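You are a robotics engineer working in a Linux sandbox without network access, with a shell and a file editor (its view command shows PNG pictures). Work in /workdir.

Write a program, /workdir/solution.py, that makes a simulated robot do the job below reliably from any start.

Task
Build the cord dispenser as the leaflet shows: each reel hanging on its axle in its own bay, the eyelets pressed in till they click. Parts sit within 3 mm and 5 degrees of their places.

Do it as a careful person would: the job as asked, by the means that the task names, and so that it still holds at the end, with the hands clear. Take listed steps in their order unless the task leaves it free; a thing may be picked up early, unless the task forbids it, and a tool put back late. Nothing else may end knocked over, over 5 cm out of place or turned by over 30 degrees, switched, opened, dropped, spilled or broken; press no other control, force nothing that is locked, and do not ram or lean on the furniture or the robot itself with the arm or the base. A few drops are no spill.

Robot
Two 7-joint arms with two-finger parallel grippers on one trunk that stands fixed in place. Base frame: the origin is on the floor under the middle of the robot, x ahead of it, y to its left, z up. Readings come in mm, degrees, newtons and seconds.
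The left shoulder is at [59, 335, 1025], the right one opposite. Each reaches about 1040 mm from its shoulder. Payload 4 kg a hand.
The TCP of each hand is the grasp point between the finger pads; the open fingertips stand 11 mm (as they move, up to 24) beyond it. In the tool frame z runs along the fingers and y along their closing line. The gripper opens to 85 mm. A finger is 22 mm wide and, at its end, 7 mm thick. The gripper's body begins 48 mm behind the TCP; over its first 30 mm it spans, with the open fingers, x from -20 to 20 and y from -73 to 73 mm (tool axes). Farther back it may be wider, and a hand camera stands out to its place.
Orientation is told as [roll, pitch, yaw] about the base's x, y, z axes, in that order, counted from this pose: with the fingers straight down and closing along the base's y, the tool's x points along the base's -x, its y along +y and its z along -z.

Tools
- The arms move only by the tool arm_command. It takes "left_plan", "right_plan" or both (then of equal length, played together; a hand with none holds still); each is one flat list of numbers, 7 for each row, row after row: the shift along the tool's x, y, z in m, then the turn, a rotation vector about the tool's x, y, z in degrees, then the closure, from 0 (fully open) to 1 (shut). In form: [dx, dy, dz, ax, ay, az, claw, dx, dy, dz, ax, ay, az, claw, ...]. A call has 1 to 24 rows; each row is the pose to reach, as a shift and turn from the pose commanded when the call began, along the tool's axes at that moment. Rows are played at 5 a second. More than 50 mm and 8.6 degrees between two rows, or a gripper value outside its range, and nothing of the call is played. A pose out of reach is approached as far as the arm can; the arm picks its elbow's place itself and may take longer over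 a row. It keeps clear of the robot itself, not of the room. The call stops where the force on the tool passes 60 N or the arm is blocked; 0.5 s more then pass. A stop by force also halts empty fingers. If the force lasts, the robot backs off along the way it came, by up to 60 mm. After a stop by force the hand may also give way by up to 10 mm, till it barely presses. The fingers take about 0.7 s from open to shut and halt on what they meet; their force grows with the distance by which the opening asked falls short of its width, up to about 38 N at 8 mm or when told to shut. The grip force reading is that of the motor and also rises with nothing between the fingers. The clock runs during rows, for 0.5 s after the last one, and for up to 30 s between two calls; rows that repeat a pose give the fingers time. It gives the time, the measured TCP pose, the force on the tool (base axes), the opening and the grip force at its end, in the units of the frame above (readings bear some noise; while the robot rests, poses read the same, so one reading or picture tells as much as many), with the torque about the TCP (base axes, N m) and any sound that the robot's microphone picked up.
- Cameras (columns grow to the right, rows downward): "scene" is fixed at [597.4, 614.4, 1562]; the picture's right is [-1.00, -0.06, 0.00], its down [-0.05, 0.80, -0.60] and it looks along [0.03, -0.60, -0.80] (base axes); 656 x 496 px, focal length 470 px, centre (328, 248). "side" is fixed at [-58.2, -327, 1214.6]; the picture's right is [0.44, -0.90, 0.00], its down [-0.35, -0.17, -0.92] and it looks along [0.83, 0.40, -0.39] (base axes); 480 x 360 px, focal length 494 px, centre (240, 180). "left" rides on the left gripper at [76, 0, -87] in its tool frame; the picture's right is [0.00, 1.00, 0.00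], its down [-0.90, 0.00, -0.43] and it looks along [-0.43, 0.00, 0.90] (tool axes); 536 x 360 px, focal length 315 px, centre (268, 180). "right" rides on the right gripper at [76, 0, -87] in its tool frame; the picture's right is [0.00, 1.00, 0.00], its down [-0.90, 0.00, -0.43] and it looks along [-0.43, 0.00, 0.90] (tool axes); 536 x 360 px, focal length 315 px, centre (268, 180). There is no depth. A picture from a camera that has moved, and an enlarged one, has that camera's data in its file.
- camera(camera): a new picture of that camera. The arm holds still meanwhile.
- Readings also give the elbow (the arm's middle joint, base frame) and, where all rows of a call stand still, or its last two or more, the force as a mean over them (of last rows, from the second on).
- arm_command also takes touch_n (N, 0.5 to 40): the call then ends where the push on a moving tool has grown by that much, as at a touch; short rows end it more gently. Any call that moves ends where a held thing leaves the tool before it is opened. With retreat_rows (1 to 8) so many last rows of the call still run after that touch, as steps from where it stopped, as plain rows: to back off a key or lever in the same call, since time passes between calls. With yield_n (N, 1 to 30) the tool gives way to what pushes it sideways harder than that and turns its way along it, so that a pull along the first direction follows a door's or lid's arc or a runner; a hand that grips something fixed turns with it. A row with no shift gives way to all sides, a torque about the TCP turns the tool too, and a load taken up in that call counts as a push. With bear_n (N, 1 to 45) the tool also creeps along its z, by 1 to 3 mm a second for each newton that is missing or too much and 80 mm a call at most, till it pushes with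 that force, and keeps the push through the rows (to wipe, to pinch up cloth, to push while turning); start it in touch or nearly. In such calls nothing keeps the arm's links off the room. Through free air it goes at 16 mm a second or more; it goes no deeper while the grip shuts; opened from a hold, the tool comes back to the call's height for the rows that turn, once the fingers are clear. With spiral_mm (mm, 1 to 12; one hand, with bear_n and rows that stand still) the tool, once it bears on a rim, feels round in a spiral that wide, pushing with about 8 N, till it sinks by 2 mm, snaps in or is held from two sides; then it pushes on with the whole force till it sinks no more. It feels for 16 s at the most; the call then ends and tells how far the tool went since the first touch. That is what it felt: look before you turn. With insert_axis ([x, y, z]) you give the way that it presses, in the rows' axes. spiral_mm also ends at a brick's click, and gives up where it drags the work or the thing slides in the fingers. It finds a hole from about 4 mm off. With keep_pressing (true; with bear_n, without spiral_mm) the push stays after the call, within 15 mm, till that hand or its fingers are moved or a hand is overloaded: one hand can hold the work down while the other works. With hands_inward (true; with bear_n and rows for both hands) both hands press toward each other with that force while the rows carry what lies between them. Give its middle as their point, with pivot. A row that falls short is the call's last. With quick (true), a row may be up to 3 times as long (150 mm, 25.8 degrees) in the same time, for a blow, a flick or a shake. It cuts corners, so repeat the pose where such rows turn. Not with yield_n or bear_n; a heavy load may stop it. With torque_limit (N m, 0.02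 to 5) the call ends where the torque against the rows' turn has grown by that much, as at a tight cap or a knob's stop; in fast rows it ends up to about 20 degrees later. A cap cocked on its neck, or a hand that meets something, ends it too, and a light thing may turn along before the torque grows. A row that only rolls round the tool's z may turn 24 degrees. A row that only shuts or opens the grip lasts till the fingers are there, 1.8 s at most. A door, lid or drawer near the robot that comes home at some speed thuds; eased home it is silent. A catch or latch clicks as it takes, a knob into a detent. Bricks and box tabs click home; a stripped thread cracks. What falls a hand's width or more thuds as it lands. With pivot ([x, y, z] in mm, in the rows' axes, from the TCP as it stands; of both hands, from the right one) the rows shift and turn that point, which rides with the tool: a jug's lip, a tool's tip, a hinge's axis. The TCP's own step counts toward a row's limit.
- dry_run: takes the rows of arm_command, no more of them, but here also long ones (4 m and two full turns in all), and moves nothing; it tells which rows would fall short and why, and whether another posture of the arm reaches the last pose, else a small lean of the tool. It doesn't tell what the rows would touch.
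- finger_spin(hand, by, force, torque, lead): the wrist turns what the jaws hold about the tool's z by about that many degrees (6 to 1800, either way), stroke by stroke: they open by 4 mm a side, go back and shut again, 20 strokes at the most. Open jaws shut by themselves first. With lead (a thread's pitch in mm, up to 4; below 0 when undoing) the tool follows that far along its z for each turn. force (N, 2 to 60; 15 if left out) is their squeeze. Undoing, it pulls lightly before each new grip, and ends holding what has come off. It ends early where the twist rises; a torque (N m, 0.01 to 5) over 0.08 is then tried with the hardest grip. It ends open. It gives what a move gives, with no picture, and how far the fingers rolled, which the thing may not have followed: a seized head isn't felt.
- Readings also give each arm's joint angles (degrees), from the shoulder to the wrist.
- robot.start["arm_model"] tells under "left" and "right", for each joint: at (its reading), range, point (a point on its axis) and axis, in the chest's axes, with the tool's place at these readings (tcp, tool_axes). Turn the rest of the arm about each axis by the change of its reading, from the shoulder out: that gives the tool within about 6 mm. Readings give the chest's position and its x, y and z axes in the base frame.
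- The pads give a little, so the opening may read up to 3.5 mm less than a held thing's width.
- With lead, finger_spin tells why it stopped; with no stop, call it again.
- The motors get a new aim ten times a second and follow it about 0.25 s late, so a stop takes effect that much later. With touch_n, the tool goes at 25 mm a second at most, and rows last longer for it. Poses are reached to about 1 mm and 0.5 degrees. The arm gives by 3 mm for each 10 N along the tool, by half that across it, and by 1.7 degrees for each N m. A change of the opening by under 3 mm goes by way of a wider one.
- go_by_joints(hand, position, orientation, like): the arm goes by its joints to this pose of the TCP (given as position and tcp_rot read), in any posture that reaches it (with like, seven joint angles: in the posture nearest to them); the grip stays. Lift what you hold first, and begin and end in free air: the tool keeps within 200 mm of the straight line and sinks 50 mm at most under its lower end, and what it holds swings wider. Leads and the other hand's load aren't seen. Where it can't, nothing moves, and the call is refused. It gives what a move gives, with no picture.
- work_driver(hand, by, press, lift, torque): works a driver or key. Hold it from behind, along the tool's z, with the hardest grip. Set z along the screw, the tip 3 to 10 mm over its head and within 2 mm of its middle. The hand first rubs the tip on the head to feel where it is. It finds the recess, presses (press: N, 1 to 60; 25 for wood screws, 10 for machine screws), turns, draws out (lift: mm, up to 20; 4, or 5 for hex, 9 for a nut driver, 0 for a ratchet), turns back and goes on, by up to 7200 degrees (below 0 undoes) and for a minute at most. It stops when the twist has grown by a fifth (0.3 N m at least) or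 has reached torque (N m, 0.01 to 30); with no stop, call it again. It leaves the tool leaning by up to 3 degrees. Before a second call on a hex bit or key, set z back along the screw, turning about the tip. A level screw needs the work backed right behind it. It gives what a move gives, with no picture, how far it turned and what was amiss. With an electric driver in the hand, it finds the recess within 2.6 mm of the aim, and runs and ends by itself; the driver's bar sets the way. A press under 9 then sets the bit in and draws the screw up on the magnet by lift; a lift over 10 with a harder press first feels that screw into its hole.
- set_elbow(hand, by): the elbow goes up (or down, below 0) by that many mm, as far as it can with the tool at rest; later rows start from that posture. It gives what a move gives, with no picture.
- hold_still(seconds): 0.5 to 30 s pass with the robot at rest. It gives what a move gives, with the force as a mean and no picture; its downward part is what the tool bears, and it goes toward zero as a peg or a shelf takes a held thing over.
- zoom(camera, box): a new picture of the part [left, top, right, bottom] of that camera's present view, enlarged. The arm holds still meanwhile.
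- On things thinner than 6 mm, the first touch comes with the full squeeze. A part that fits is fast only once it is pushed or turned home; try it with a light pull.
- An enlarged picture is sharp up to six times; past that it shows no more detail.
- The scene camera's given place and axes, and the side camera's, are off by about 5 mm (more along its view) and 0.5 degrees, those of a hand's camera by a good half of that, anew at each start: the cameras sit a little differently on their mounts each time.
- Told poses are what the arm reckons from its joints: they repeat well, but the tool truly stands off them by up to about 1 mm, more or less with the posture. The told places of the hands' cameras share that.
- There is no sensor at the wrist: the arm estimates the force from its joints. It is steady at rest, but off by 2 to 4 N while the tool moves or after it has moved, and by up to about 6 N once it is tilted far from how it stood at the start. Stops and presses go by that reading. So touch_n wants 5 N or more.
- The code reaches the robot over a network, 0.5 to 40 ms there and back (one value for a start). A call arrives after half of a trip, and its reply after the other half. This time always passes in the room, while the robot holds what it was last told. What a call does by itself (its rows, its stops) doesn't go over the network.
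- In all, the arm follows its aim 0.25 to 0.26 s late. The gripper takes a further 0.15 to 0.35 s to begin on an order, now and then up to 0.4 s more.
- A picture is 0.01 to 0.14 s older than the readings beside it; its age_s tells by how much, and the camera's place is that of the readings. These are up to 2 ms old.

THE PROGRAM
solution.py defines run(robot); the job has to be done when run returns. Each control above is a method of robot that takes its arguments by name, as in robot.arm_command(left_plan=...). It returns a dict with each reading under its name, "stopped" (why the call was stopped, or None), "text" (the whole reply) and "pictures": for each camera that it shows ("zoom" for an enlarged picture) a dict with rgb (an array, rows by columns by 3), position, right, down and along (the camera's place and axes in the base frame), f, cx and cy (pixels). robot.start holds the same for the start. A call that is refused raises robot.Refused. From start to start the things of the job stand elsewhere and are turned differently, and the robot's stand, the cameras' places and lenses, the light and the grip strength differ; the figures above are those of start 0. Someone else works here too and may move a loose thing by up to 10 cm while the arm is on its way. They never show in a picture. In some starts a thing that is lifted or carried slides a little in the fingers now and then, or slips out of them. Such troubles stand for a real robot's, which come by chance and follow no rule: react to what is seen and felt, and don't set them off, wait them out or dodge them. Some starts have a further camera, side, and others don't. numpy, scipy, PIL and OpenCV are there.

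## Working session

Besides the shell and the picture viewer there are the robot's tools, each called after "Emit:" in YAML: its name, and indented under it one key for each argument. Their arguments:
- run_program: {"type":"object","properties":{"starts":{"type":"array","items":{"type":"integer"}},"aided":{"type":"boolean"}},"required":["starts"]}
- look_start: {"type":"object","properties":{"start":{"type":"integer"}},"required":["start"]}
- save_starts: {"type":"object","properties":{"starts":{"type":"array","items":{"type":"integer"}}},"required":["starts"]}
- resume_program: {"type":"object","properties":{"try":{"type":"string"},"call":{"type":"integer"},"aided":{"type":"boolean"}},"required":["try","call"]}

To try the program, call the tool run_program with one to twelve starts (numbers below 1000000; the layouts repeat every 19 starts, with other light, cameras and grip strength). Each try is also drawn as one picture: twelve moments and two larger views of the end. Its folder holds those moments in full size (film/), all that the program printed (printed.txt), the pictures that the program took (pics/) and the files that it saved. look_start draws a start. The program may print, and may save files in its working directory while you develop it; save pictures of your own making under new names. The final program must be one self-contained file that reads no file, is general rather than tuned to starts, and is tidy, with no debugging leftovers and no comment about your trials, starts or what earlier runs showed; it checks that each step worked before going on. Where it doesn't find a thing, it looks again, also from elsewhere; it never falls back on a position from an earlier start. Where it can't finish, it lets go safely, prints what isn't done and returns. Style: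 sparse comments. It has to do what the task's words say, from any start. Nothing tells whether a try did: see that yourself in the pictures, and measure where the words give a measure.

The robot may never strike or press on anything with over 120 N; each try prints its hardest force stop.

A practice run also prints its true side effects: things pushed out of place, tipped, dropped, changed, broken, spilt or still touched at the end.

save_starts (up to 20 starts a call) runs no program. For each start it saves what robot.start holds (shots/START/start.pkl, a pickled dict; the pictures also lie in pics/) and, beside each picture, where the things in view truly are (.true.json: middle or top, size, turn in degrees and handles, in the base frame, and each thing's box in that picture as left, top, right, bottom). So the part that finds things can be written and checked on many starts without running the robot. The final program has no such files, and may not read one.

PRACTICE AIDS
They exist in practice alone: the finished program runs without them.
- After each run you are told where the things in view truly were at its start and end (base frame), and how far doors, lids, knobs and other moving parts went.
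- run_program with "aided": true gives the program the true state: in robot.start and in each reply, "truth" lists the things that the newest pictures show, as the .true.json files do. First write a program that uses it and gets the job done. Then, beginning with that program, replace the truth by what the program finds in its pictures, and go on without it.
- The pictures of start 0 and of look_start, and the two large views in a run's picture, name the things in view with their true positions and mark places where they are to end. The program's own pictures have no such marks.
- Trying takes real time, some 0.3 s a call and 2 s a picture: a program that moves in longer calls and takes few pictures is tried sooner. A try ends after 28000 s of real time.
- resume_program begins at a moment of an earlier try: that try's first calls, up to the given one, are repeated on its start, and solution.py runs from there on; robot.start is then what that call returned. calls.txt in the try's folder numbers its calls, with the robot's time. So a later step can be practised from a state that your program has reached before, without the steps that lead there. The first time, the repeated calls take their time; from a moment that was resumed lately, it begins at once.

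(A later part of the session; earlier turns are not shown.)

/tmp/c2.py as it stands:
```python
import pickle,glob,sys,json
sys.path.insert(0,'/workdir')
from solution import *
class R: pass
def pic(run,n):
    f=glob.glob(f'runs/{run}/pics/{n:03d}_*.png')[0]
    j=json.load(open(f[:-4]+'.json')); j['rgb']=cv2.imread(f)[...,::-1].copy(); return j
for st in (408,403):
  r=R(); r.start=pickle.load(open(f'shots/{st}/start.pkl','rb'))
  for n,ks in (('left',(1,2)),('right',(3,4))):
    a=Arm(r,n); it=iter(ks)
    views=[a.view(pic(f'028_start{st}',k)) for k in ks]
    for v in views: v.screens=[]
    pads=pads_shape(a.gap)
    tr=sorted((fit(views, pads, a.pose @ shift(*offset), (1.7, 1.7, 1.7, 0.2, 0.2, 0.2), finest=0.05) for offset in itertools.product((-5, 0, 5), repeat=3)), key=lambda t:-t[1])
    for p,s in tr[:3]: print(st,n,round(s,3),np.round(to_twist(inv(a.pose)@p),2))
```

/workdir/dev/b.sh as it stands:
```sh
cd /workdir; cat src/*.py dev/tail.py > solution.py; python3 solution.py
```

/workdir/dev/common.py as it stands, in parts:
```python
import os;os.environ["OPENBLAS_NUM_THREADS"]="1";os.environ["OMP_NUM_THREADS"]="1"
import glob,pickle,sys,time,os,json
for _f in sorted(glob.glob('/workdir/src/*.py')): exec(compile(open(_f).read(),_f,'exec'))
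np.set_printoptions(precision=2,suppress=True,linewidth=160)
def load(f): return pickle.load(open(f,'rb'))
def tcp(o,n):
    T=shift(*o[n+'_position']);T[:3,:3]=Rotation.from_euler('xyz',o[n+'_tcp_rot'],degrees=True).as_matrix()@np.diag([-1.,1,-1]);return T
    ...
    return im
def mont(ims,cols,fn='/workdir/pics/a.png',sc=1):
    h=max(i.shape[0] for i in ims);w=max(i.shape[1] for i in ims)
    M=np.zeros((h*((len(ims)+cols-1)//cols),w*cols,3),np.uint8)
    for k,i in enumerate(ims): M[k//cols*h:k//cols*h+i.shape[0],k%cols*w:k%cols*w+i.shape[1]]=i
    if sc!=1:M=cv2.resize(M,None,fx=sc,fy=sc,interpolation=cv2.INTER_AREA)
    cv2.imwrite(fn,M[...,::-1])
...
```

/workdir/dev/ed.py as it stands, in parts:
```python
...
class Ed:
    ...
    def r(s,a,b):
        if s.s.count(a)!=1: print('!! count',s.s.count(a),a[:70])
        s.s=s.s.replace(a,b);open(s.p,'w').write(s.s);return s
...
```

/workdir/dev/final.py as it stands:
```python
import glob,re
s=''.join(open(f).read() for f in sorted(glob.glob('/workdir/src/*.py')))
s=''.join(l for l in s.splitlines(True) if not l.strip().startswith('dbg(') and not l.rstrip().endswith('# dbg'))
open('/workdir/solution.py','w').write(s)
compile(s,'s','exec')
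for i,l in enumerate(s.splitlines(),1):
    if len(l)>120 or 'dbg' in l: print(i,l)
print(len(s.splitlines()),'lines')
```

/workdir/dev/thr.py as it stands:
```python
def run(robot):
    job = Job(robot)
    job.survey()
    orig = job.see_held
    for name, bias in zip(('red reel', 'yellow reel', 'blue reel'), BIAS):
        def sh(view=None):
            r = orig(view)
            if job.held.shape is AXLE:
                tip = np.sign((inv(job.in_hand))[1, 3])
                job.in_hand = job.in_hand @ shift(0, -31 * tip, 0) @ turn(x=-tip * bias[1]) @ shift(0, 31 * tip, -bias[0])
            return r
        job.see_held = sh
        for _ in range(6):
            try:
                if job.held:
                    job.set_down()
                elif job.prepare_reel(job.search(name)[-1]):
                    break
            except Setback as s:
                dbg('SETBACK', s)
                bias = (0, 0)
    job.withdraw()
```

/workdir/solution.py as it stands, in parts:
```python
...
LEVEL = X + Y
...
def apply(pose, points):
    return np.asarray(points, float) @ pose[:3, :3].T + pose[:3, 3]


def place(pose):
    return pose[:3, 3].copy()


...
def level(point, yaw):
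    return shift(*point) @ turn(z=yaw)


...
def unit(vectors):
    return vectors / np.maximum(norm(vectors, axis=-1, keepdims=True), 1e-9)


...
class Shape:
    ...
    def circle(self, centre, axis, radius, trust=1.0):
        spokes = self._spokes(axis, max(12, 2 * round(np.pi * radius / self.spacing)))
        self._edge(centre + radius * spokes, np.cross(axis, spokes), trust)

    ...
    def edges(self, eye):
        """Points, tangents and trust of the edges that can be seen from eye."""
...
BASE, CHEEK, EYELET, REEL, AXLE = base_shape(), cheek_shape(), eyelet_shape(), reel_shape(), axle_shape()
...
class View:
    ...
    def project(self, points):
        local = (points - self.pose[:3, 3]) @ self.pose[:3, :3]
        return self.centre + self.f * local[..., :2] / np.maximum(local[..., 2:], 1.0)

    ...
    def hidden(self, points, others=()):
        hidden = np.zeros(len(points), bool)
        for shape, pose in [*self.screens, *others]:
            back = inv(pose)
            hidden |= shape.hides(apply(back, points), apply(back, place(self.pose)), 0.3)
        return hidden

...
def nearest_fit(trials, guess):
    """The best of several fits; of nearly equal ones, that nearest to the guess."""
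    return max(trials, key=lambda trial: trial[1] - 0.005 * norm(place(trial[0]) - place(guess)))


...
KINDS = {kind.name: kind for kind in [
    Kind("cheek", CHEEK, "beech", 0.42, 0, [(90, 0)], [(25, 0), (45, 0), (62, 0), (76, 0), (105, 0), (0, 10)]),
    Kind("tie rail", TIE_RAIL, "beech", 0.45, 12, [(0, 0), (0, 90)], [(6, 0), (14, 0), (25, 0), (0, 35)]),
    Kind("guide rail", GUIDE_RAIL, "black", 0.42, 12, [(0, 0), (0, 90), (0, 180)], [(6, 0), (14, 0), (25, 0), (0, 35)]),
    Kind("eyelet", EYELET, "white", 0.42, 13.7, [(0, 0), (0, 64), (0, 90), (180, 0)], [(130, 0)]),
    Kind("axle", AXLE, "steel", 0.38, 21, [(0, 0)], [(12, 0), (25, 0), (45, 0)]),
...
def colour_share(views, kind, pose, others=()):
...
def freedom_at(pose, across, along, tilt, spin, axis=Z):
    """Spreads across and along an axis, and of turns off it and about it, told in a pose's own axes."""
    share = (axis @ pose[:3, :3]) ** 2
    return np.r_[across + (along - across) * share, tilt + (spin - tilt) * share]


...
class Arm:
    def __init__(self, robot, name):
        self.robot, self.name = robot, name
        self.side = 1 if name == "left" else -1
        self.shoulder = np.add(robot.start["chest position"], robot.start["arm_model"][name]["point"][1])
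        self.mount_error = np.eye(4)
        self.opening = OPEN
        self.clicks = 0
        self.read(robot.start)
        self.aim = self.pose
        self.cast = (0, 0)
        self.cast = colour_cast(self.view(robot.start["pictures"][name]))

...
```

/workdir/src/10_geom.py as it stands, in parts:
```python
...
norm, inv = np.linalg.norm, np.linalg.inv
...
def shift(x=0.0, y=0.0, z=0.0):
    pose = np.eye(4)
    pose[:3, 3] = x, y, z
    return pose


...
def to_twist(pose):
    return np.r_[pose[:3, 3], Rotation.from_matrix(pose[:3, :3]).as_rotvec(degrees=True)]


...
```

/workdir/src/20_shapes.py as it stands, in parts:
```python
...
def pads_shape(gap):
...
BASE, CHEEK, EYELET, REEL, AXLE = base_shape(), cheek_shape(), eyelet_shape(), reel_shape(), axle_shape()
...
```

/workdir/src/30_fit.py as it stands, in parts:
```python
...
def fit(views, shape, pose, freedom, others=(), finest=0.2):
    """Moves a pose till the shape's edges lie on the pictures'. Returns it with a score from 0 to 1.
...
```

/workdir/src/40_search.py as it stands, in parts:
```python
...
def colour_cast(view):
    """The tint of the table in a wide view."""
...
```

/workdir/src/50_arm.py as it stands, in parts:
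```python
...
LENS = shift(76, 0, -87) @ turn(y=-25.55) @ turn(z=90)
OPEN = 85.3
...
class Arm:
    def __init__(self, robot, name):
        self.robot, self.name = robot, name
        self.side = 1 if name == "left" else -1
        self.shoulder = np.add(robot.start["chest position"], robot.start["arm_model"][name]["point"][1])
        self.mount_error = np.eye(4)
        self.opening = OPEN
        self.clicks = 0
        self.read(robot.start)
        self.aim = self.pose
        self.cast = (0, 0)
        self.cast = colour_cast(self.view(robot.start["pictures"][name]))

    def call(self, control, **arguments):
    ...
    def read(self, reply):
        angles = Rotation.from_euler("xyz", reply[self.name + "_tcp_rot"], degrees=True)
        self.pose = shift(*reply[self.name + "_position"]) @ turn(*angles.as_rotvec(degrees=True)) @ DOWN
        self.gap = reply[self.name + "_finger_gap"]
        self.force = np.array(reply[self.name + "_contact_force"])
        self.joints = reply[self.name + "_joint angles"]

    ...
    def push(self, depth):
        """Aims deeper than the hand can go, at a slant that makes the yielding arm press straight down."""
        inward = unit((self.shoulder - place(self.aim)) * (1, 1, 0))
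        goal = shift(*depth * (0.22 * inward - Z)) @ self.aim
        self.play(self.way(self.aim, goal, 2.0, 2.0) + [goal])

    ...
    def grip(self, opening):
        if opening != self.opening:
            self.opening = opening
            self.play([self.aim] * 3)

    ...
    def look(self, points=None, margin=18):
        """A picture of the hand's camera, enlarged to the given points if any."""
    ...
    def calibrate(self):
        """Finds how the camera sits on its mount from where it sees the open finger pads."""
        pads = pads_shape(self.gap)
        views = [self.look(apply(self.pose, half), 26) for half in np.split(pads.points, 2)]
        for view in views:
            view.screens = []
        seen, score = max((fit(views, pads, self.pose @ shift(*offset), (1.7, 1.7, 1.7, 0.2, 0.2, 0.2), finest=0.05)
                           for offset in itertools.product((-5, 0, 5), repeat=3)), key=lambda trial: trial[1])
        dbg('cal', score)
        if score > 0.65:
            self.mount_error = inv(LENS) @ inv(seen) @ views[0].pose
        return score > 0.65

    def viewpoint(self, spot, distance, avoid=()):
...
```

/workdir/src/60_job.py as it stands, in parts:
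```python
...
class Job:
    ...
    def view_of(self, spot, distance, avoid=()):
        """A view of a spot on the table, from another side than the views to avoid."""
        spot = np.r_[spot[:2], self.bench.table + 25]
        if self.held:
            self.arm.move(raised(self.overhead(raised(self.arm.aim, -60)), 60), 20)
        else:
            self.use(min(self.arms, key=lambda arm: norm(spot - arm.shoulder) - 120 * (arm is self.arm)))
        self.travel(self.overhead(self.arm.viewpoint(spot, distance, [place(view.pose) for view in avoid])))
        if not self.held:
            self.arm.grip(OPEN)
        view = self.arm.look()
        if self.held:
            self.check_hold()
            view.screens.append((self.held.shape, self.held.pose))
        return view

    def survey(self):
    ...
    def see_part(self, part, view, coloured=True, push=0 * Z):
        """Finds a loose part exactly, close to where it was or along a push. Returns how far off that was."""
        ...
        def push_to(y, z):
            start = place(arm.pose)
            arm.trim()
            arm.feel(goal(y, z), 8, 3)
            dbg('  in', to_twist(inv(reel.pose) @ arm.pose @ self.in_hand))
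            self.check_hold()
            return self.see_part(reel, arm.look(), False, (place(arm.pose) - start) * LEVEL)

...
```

```bash
cd /workdir; cat dev/ed.py; python3 - <<'E'
exec(open('dev/ed.py').read())
e=Ed(50)
e.r('''        self.mount_error = np.eye(4)
''','''        self.mount_error, self.mount_scores, self.cast = np.eye(4), [0.45], None
''')
e.r('''        self.cast = (0, 0)
        self.cast = colour_cast(self.view(robot.start["pictures"][name]))
''','')
e.r('''        """Finds how the camera sits on its mount from where it sees the open finger pads."""
        pads = pads_shape(self.gap)
''','''        """Finds how the camera sits on its mount from where it sees the open finger pads, unless that is known."""
        if max(self.mount_scores) > 0.65 or len(self.mount_scores) > 5:
            return
        pads = pads_shape(self.gap)
''')
e.r('''        seen, score = max((fit(views, pads, self.pose @ shift(*offset), (1.7, 1.7, 1.7, 0.2, 0.2, 0.2), finest=0.05)
                           for offset in itertools.product((-5, 0, 5), repeat=3)), key=lambda trial: trial[1])
        dbg('cal', score)
        if score > 0.65:
            self.mount_error = inv(LENS) @ inv(seen) @ views[0].pose
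        return score > 0.65
''','''        offsets = itertools.product(range(-10, 11, 5), range(-10, 11, 5), range(-20, 21, 5))
        seen, score = max((fit(views, pads, self.pose @ shift(*LENS[:3, :3] @ offset), np.repeat((1.7, 0.2), 3),
                               finest=0.05) for offset in offsets), key=second)
        dbg('cal', score, to_twist(inv(self.pose) @ seen))
        if score > max(self.mount_scores):
            self.mount_error = inv(LENS) @ inv(seen) @ views[0].pose
        self.mount_scores.append(score)
''')
e=Ed(60)
e.r('''            self.arm.grip(OPEN)
        view = self.arm.look()
        if self.held:
''','''            self.arm.grip(OPEN)
            self.arm.calibrate()
        view = self.arm.look()
        if view.cast is None:
            view.cast = self.arm.cast = colour_cast(view)
        if self.held:
''')
E
awk '{c=substr($4,1,1); if(c=="a")c="."; printf "%s", c; if(NR%100==0) printf " %d\n", NR}' runs/028_start403/calls.txt; ls shots/403/pics; python3 -c "
import json
for t in json.load(open('shots/403/pics/000_scene.true.json')): print(t) if 'reel' in str(t) else 0" | cut -c1-300
```

```text
import glob
class Ed:
    def __init__(s,k): s.p=glob.glob(f'/workdir/src/{k}*.py')[0];s.s=open(s.p).read()
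    def r(s,a,b):
        if s.s.count(a)!=1: print('!! count',s.s.count(a),a[:70])
        s.s=s.s.replace(a,b);open(s.p,'w').write(s.s);return s
    def between(s,a,b,new):
        i=s.s.index(a);j=s.s.index(b,i) if b else len(s.s);s.s=s.s[:i]+new+s.s[j:];open(s.p,'w').write(s.s);return s
zzzz..c.c.c.c..c.c..c.cz.cz.cz.c.cz.cz.cz...z.......c.c.c......c.....z.......c.c.c......c....z.z.... 100
.c.c.c......c....z.......c.c.c....c........c....c.......c.c.c......c...c...c.......c.c.c......c....z 200
.z.........cz.cz.cz.........z.......cz.cz.cz.........z.........cz.cz.cz........cz.cz...z......zc.... 300
.c.c.c.c.c......z..............c.c.c....c..cz.cz...z......zc.....c....c.c.c....z.......c.cz.cz.cz.cz 400
.cz...z......zc.....c.c.c.c....z.........c.cz.cz.cz.cz.cz...z......zc....c.c.c....z.........c.cz.cz. 500
cz.cc.cz...z......zc.....c.c.c....z.........c.cz.cz.cz.cz.cz...z......zc...c....c.c.c.c..c.c.c...... 600
z..............c.c.c....c...z......zc.....c.c.c.c.c......z................c.c.c....c.000_left.json
000_left.png
000_left.true.json
000_right.json
000_right.png
000_right.true.json
000_scene.json
000_scene.png
000_scene.true.json
000_side.json
000_side.png
000_side.true.json
```

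```bash
cd /workdir; head -c 900 shots/403/pics/000_scene.true.json; echo; sed -n 360,380p runs/028_start403/calls.txt | tr '\n' ';'; echo;  sed -n 412,432p runs/028_start403/calls.txt | tr '\n' ';'; echo; sed -n 470,486p runs/028_start403/calls.txt | tr '\n' ';'; echo; sed -n 520,536p runs/028_start403/calls.txt | tr '\n' ';'; echo;  sed -n 574,600p runs/028_start403/calls.txt | tr '\n' ';'
```

```text
{"time_s": 0.0, "things": [{"name": "dispenser base", "centre": [732.0, 47.0, 750.0], "size": [260.0, 140.0, 20.0], "yaw": -89.0, "tilt": 0, "foot_top_z": [740.0, 760.0], "box": [225, 227, 324, 331]}, {"name": "side cheek", "centre": [577.0, 190.0, 775.0], "size": [18.0, 110.0, 70.0], "yaw": -103.0, "tilt": 0, "foot_top_z": [740.0, 810.0], "box": [337, 299, 414, 351]}, {"name": "side cheek", "centre": [583.0, 270.0, 775.0], "size": [18.0, 110.0, 70.0], "yaw": -82.0, "tilt": 0, "foot_top_z": [740.0, 810.0], "box": [330, 340, 414, 389]}, {"name": "side cheek", "centre": [732.0, 229.0, 775.0], "size": [18.0, 110.0, 70.0], "yaw": -96.0, "tilt": 0, "foot_top_z": [740.0, 810.0], "box": [226, 315, 306, 364]}, {"name": "side cheek", "centre": [741.0, 278.0, 775.0], "size": [18.0, 110.0, 70.0], "yaw": -94.0, "tilt": 0, "foot_top_z": [740.0, 810.0], "box": [211, 340, 296, 391]}, {"name": "steel ax
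360 512.6 s camera;361 513.8 s arm_command;362 514.7 s arm_command;363 515.4 s arm_command;364 516.1 s arm_command;365 517.2 s arm_command;366 517.3 s camera;367 518.7 s arm_command;368 519.5 s arm_command;369 520.2 s arm_command;370 521.3 s arm_command;371 521.3 s camera;372 522.8 s arm_command;373 522.8 s camera;374 524.4 s arm_command;375 524.4 s camera;376 526.7 s arm_command;377 527.5 s arm_command;378 529.5 s arm_command;379 530.2 s arm_command;380 530.2 s zoom;
412 578.3 s arm_command;413 579.0 s arm_command;414 579.1 s zoom;415 579.2 s camera;416 580.4 s arm_command;417 581.4 s arm_command;418 582.1 s arm_command;419 582.8 s arm_command;420 583.9 s arm_command;421 583.9 s camera;422 585.4 s arm_command;423 585.4 s camera;424 587.1 s arm_command;425 587.1 s camera;426 588.3 s arm_command;427 588.3 s camera;428 590.3 s arm_command;429 591.1 s arm_command;430 593.1 s arm_command;431 593.8 s arm_command;432 593.8 s zoom;
470 642.3 s arm_command;471 643.2 s arm_command;472 643.9 s arm_command;473 645.0 s arm_command;474 645.0 s camera;475 646.4 s arm_command;476 646.5 s camera;477 647.9 s arm_command;478 647.9 s camera;479 650.1 s arm_command;480 651.1 s arm_command;481 653.0 s arm_command;482 653.7 s arm_command;483 653.7 s zoom;484 655.1 s arm_command;485 655.8 s arm_command;486 656.5 s arm_command;
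520 700.7 s camera;521 701.9 s arm_command;522 702.6 s arm_command;523 703.3 s arm_command;524 704.0 s arm_command;525 705.2 s arm_command;526 705.2 s camera;527 706.6 s arm_command;528 706.6 s camera;529 708.2 s arm_command;530 708.3 s camera;531 710.5 s arm_command;532 711.4 s arm_command;533 713.4 s arm_command;534 714.1 s arm_command;535 714.1 s zoom;536 715.5 s arm_command;
574 763.7 s arm_command;575 764.8 s arm_command;576 764.8 s camera;577 766.1 s arm_command;578 766.8 s arm_command;579 767.5 s arm_command;580 768.6 s arm_command;581 768.6 s camera;582 770.1 s arm_command;583 770.1 s camera;584 771.8 s arm_command;585 771.8 s camera;586 772.9 s arm_command;587 772.9 s camera;588 773.7 s arm_command;589 774.9 s arm_command;590 774.9 s camera;591 776.3 s arm_command;592 776.4 s camera;593 777.9 s arm_command;594 777.9 s camera;595 779.6 s arm_command;596 780.5 s arm_command;597 782.0 s arm_command;598 785.5 s arm_command;599 786.4 s arm_command;600 788.1 s arm_command;
```

```bash
cd /workdir; python3 dev/final.py >/dev/null; cp solution.py /tmp/sol_dev.py; cp /tmp/solution_v28.py solution.py; cat > /tmp/c5.py <<'E'
exec(open('/tmp/c2.py').read().split('for st in')[0].replace('from solution','sys.path.insert(0,"/tmp")\nfrom sol_dev'))
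st=403;run=f'028_start{st}'
r=R(); r.start=pickle.load(open(f'shots/{st}/start.pkl','rb'))
a=Arm(r,'right')
def cam(j):
    P=np.eye(4); P[:3,0]=j['right'];P[:3,1]=j['down'];P[:3,2]=j['along'];P[:3,3]=j['position'];return P
it=iter((3,4))
a.look=lambda *k: a.view(pic(run,next(it)))
a.calibrate();print(a.mount_scores)
T=inv(cam(pic(run,3)))@a.pose
def view(k):
    j=pic(run,k); a.pose=cam(j)@T; a.gap=8; a.cast=(.044,.052); return a.view(j)
th=[t for t in json.load(open('shots/403/pics/000_scene.true.json'))['things'] if 'reel' in t['name'] and 'yellow' in t['name']][0];print(th)
ims=[]
for yaw in (0,90):
  p=level(th['centre'],th['yaw']+yaw); print(yaw,fit([view(360)],REEL,p,freedom_at(p,2.5,.1,.1,2)*KINDS['red reel'].telling)[1])
p=max((fit([view(360)],REEL,level(th['centre'],th['yaw']+yaw),freedom_at(p,2.5,.1,.1,2)*KINDS['red reel'].telling) for yaw in (0,90)),key=second)[0]
for k in (360,366,371,373,375,415,421,423,425,427,474,476,478,526,528,530,576,581,583,585,587,590,592,594):
    v=view(k); d=unit((place(p)-place(a.pose))*LEVEL)
    tr=[fit([v],REEL,shift(*w*d)@p,freedom_at(p,2.5,.1,.1,2)*KINDS['red reel'].telling) for w in (0,6,12)]
    print(k,np.round(to_twist(inv(p)@a.pose)[:3],1),*[f"{s:.2f} {np.round(to_twist(inv(p)@q)[[0,1,5]],1)}" for q,s in tr],'col %.2f'%colour_share([v],KINDS['yellow reel'],tr[0][0]))
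    if k in (373,375,427,478,530,594):
        im=cv2.resize(v.rgb[...,::-1],None,fx=2,fy=2)
        for pose,c in ((p,(0,0,255)),(nearest_fit(tr,p)[0],(0,255,0))):
            l,_,_=REEL.edges(apply(inv(pose),place(v.pose))); l=apply(pose,l); l=l[~v.hidden(l)]
            for q in v.project(l): cv2.circle(im,tuple(int(round(2*x+.5)) for x in q),1,c,-1)
        c=(2*v.project(place(p))).astype(int); x=np.clip(c[0]-220,0,1072-440);y=np.clip(c[1]-220,0,720-440)
        ims.append(im[y:y+440,x:x+440])
cv2.imwrite('pics/a.png',np.vstack([np.hstack(ims[:3]),np.hstack(ims[3:])]))
E
timeout 200 python3 /tmp/c5.py 2>&1 | tail -32
```

```text
[0.45, np.float64(0.7799463691121006)]
{'name': 'yellow reel', 'centre': [786.0, -173.0, 776.0], 'size': [56.0, 56.0, 46.0], 'yaw': 177.0, 'tilt': 90, 'foot_top_z': [746.0, 806.0], 'box': [249, 178, 280, 214]}
Traceback (most recent call last):
  File "/tmp/c5.py", line 16, in <module>
    p=level(th['centre'],th['yaw']+yaw); print(yaw,fit([view(360)],REEL,p,freedom_at(p,2.5,.1,.1,2)*KINDS['red reel'].telling)[1])
                                                        ~~~~^^^^^
  File "/tmp/c5.py", line 12, in view
    j=pic(run,k); a.pose=cam(j)@T; a.gap=8; a.cast=(.044,.052); return a.view(j)
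  File "<string>", line 7, in pic
IndexError: list index out of range
```

View /workdir/pics/a.png

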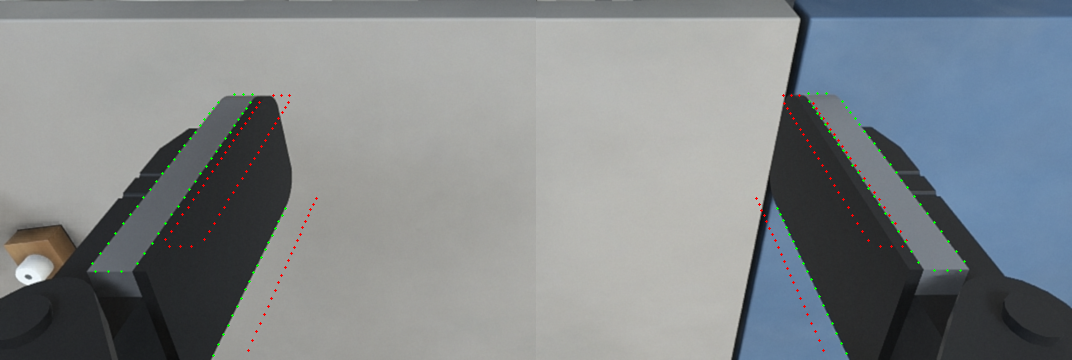

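```bash
cd /workdir; python3 - <<'E'
s=open('/tmp/c5.py').read()
s=s.replace("def view(k):\n    j=pic(run,k)","import os\nP=sorted({int(os.path.basename(f).split('_')[0]) for f in glob.glob(f'runs/{run}/pics/*.png')})[1:]\nC=[int(l.split()[0]) for l in open(f'runs/{run}/calls.txt') if l.split()[3] in('camera','zoom')]\nprint(len(P),len(C));M=dict(zip(C,P))\ndef view(k):\n    j=pic(run,M[k])")
open('/tmp/c5.py','w').write(s)
E
timeout 200 python3 /tmp/c5.py 2>&1 | tail -32
```

```text
[0.45, np.float64(0.7799463691121006)]
203 203
{'name': 'yellow reel', 'centre': [786.0, -173.0, 776.0], 'size': [56.0, 56.0, 46.0], 'yaw': 177.0, 'tilt': 90, 'foot_top_z': [746.0, 806.0], 'box': [249, 178, 280, 214]}
0 0.5184104020811436
90 0.19188468797247324
360 [ 2.1 99.7 30.4] 0.52 [ 0. -0. -0.] 0.49 [-0.3 -6.1  0.1] 0.00 [ -0.2 -12.    0. ] col 0.00
366 [ 2.4 82.9 15.6] 0.52 [-0.2  0.6 -0.6] 0.31 [  0.4 -12.4   1. ] 0.49 [ -4.4 -14.6   1. ] col 0.99
371 [ 3.4 85.9 16.7] 0.51 [-0.5  0.7 -0.5] 0.35 [  0.4 -12.1   1. ] 0.51 [ -5.  -12.2   1. ] col 0.98
373 [ 2.8 73.9 16.9] 0.52 [0.2 1.1 1.9] 0.26 [ -0.  -12.9  -0.8] 0.23 [  1.3 -17.6   0.9] col 0.97
375 [ 0.5 63.5 16.8] 0.41 [ 0.3 -1.6  1. ] 0.25 [  0.8 -12.5   0.6] 0.28 [  0.7 -18.5  -0.7] col 0.94
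415 [ 0.2 99.7 30.7] 0.51 [0.9 0.1 1.6] 0.44 [-0.1 -6.1  0.5] 0.00 [ -0. -12.   0.] col 0.00
421 [ 0.1 84.4 16.6] 0.56 [0.3 0.4 0.8] 0.56 [0.3 0.4 0.8] 0.50 [ -3.5 -15.    2.5] col 0.97
423 [ 2.5 74.4 16.5] 0.57 [ 0.6 -0.1  0.6] 0.29 [  0.5 -12.9  -0.8] 0.26 [  1.1 -16.5   1.1] col 0.99
425 [ 3.6 62.2 16.5] 0.40 [ 1.3 -2.6  0.7] 0.20 [  1.2 -12.5   0.2] 0.30 [  1.8 -17.9   1.8] col 0.91
427 [ 3.5 65.5 16.5] 0.38 [ 0.7 -2.5  1.2] 0.23 [  0.5 -12.8  -1.4] 0.26 [  1.  -18.2  -1. ] col 0.93
474 [ 5.5 83.7 16.4] 0.54 [ 4.  -0.5  0.4] 0.36 [ -0.2 -12.4   1.5] 0.40 [  0.  -16.2   2.3] col 0.95
476 [ 6.9 74.  15.8] 0.59 [ 4.3 -0.1  0.2] 0.32 [  0.8 -11.6   3.2] 0.27 [  3.3 -16.6  -2.3] col 0.94
478 [ 6.5 62.  15.7] 0.38 [ 3.8 -3.2  0.9] 0.20 [-0.8 -5.5  0.8] 0.27 [  3.4 -16.5  -2.7] col 0.92
526 [ 6.  82.5 16.7] 0.55 [ 4.1 -0.2  0.2] 0.30 [ 4.2 -4.6  1. ] 0.50 [ -0.1 -15.4   1.5] col 0.95
528 [ 6.5 73.7 16.6] 0.60 [ 4.  -0.4 -0. ] 0.33 [  4.1 -11.6   0.8] 0.34 [  0.2 -13.8   2.6] col 0.89
530 [ 6.9 61.3 16.3] 0.38 [ 4.  -3.4  0.7] 0.26 [-1.2 -7.4 -1.6] 0.18 [ -2.5 -18.    2.1] col 0.94
576 [ 7.1 84.  15.9] 0.49 [ 4.3 -0.1  0.2] 0.32 [ -0.8 -12.3  -0.8] 0.44 [  0.2 -15.6   1.8] col 0.93
581 [ 7.1 84.2 17.4] 0.58 [ 4.2 -0.3  0.4] 0.22 [  2.9 -12.4  -0.4] 0.51 [  0.1 -15.6   2. ] col 0.93
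583 [ 6.7 75.1 17.7] 0.62 [ 4.1 -0.6  0.6] 0.27 [ -0.5 -10.8   0.4] 0.30 [ -0.9 -17.8  -1.3] col 0.90
585 [ 7.1 61.8 17.3] 0.36 [ 3.9 -2.3  0.5] 0.27 [-1.1 -9.5 -1.3] 0.26 [  3.4 -16.6   1.3] col 0.95
587 [ 6.8 65.5 17.3] 0.59 [ 4.1 -0.1  0.1] 0.28 [  4.1 -11.9   0.9] 0.28 [  4.1 -15.8  -0.4] col 0.94
590 [ 6.2 59.4 16.1] 0.44 [4.1 0.  0.5] 0.23 [ -1.6 -10.3  -2.8] 0.24 [  0.4 -16.8   2. ] col 0.94
592 [ 5.6 47.2 17.2] 0.46 [ 4.2 -0.7  0.8] 0.24 [ 4.  -5.4 -0.9] 0.23 [-1.  -9.  -1.1] col 0.98
594 [ 7.  36.9 16.1] 0.50 [ 4.4 -0.9  0.8] 0.19 [ 3.9 -9.2 -1.4] 0.19 [-0.8 -8.8 -1.1] col 0.99
```

View /workdir/pics/a.png

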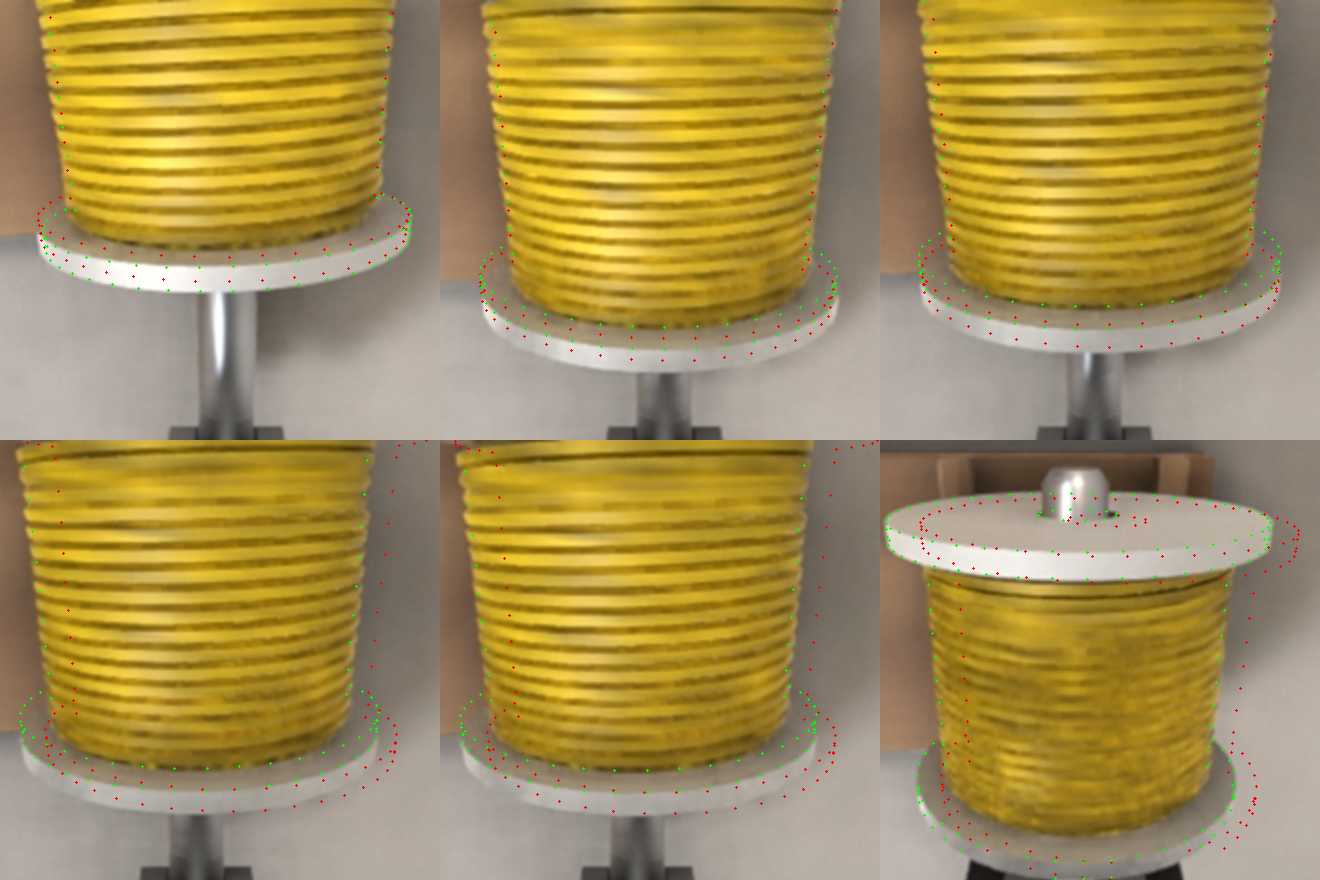

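```bash
cd /workdir; python3 - <<'E'
exec(open('dev/ed.py').read())
e=Ed(60)
e.r('''    def see_part(self, part, view, coloured=True, push=0 * Z):
        """Finds a loose part exactly, close to where it was or along a push. Returns how far off that was."""
''','''    def see_part(self, part, view, whole=True, push=0 * Z):
        """Finds a loose part exactly, close to where it was or along a push. Returns how far off that was.

        whole tells whether the view shows all of the part.
        """
''')
e.r('''        if score < (0.65 if part.shape is AXLE and share > 0.7 else 0.85) * part.kind.good or coloured and share < 0.25:
''','''        lenient = not whole or part.shape is AXLE and share > 0.7
        if score < (0.65 if lenient else 0.85) * part.kind.good or whole and share < 0.25:
''')
e.r("while (given := push_to(y, z)) > 2.5:","while (given := push_to(y, z)) > 3.5:")
E
grep -n "def second\|second =" src/*.py; sh dev/b.sh
```

```text
src/10_geom.py:21:first, second = itemgetter(0), itemgetter(1)
```

Emit:
run_program:
  starts: [408,403]

```text
start 408: the program ran to its end; ended at 577 s after 418 calls; force stops 0; side effects: none; picture: runs/030_start408/film.png
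truly, at the start (base frame, mm): dispenser base middle [764.0, 49.0, 750.0], turned -86.0 degrees; side cheek middle [586.0, 200.0, 775.0], turned -101.0 degrees; side cheek middle [609.0, 271.0, 775.0], turned -101.0 degrees; side cheek middle [783.0, 225.0, 775.0], turned -85.0 degrees; side cheek middle [782.0, 290.0, 775.0], turned -91.0 degrees; steel axle middle [604.0, -270.0, 761.0], turned 180.0 degrees; red reel middle [625.0, -159.0, 776.0], turned 171.0 degrees; steel axle middle [659.0, -270.0, 761.0], turned 180.0 degrees; yellow reel middle [709.0, -171.0, 776.0], turned 171.0 degrees; steel axle middle [714.0, -270.0, 761.0], turned 180.0 degrees; blue reel middle [541.0, -146.0, 776.0], turned 171.0 degrees; guide rail middle [560.0, 36.0, 759.0], turned -88.0 degrees; tie rail middle [614.0, 39.0, 757.0], turned -88.0 degrees; cord eyelet middle [665.0, 336.0, 755.0], turned -81.0 degrees; cord eyelet middle [714.0, 344.0, 755.0], turned -81.0 degrees; cord eyelet middle [764.0, 351.0, 755.0], turned -81.0 degrees
truly, at the end (base frame, mm): dispenser base middle [764.0, 49.0, 750.0], turned -86.0 degrees; side cheek middle [762.0, 84.0, 783.0], turned -86.0 degrees; side cheek middle [767.0, 14.0, 783.0], turned -86.0 degrees; side cheek middle [757.0, 153.0, 783.0], turned -86.0 degrees; side cheek middle [771.0, -56.0, 783.0], turned -86.0 degrees; steel axle middle [769.0, -20.0, 804.0], turned -176.0 degrees; red reel middle [759.0, 118.0, 803.0], turned -176.0 degrees; steel axle middle [765.0, 49.0, 804.0], turned -176.0 degrees; yellow reel middle [765.0, 49.0, 803.0], turned -176.0 degrees; steel axle middle [760.0, 119.0, 804.0], turned -176.0 degrees; blue reel middle [769.0, -20.0, 803.0], turned -176.0 degrees; guide rail middle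 [719.0, 45.0, 785.0], turned -86.0 degrees; tie rail middle [809.0, 52.0, 783.0], turned -86.0 degrees; cord eyelet middle [714.0, 115.0, 793.0], turned -87.0 degrees; cord eyelet middle [719.0, 45.0, 793.0], turned -97.0 degrees; cord eyelet middle [724.0, -25.0, 793.0], turned -102.0 degrees

start 403: the program ran to its end; ended at 641 s after 463 calls; force stops 0; side effects: none; picture: runs/030_start403/film.png
truly, at the start (base frame, mm): dispenser base middle [732.0, 47.0, 750.0], turned -89.0 degrees; side cheek middle [577.0, 190.0, 775.0], turned -103.0 degrees; side cheek middle [583.0, 270.0, 775.0], turned -82.0 degrees; side cheek middle [732.0, 229.0, 775.0], turned -96.0 degrees; side cheek middle [741.0, 278.0, 775.0], turned -94.0 degrees; steel axle middle [585.0, -255.0, 761.0], turned 178.0 degrees; red reel middle [701.0, -169.0, 776.0], turned 177.0 degrees; steel axle middle [640.0, -257.0, 761.0], turned 178.0 degrees; yellow reel middle [786.0, -173.0, 776.0], turned 177.0 degrees; steel axle middle [695.0, -259.0, 761.0], turned 178.0 degrees; blue reel middle [616.0, -165.0, 776.0], turned 177.0 degrees; guide rail middle [558.0, 24.0, 759.0], turned -100.0 degrees; tie rail middle [611.0, 15.0, 757.0], turned -100.0 degrees; cord eyelet middle [586.0, 358.0, 755.0], turned -73.0 degrees; cord eyelet middle [633.0, 372.0, 755.0], turned -73.0 degrees; cord eyelet middle [681.0, 387.0, 755.0], turned -73.0 degrees
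truly, at the end (base frame, mm): dispenser base middle [732.0, 47.0, 750.0], turned -89.0 degrees; side cheek middle [733.0, -58.0, 783.0], turned -90.0 degrees; side cheek middle [732.0, 12.0, 783.0], turned -89.0 degrees; side cheek middle [732.0, 82.0, 783.0], turned -89.0 degrees; side cheek middle [731.0, 152.0, 783.0], turned -89.0 degrees; steel axle middle [733.0, -22.0, 804.0], turned -179.0 degrees; red reel middle [731.0, 118.0, 803.0], turned 1.0 degrees; yellow reel middle [732.0, 48.0, 803.0], turned -179.0 degrees; steel axle middle [731.0, 119.0, 804.0], turned -179.0 degrees; blue reel middle [733.0, -22.0, 803.0], turned -179.0 degrees; guide rail middle [686.0, 47.0, 785.0], turned -89.0 degrees; tie rail middle [777.0, 48.0, 783.0], turned -89.0 degrees; cord eyelet middle [686.0, 117.0, 793.0], turned -84.0 degrees; cord eyelet middle [687.0, -23.0, 793.0], turned -89.0 degrees; cord eyelet middle [686.0, 47.0, 793.0], turned -92.0 degrees; eyelet block middle [633.0, 372.0, 747.0], turned -73.0 degrees
```

```bash
cd /workdir; grep -h "SETBACK\|^cal" runs/030_*/dbg.txt | cut -c1-140; python3 dev/final.py; python3 dev/unused.py; cp solution.py /tmp/solution_v31.py; rm -rf /tmp/src_bak10; cp -r src /tmp/src_bak10; grep -c dbg solution.py; awk 'length>120' solution.py | wc -l
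```

```text
1834 lines
unused ['run']
undefined set()
0
0
```

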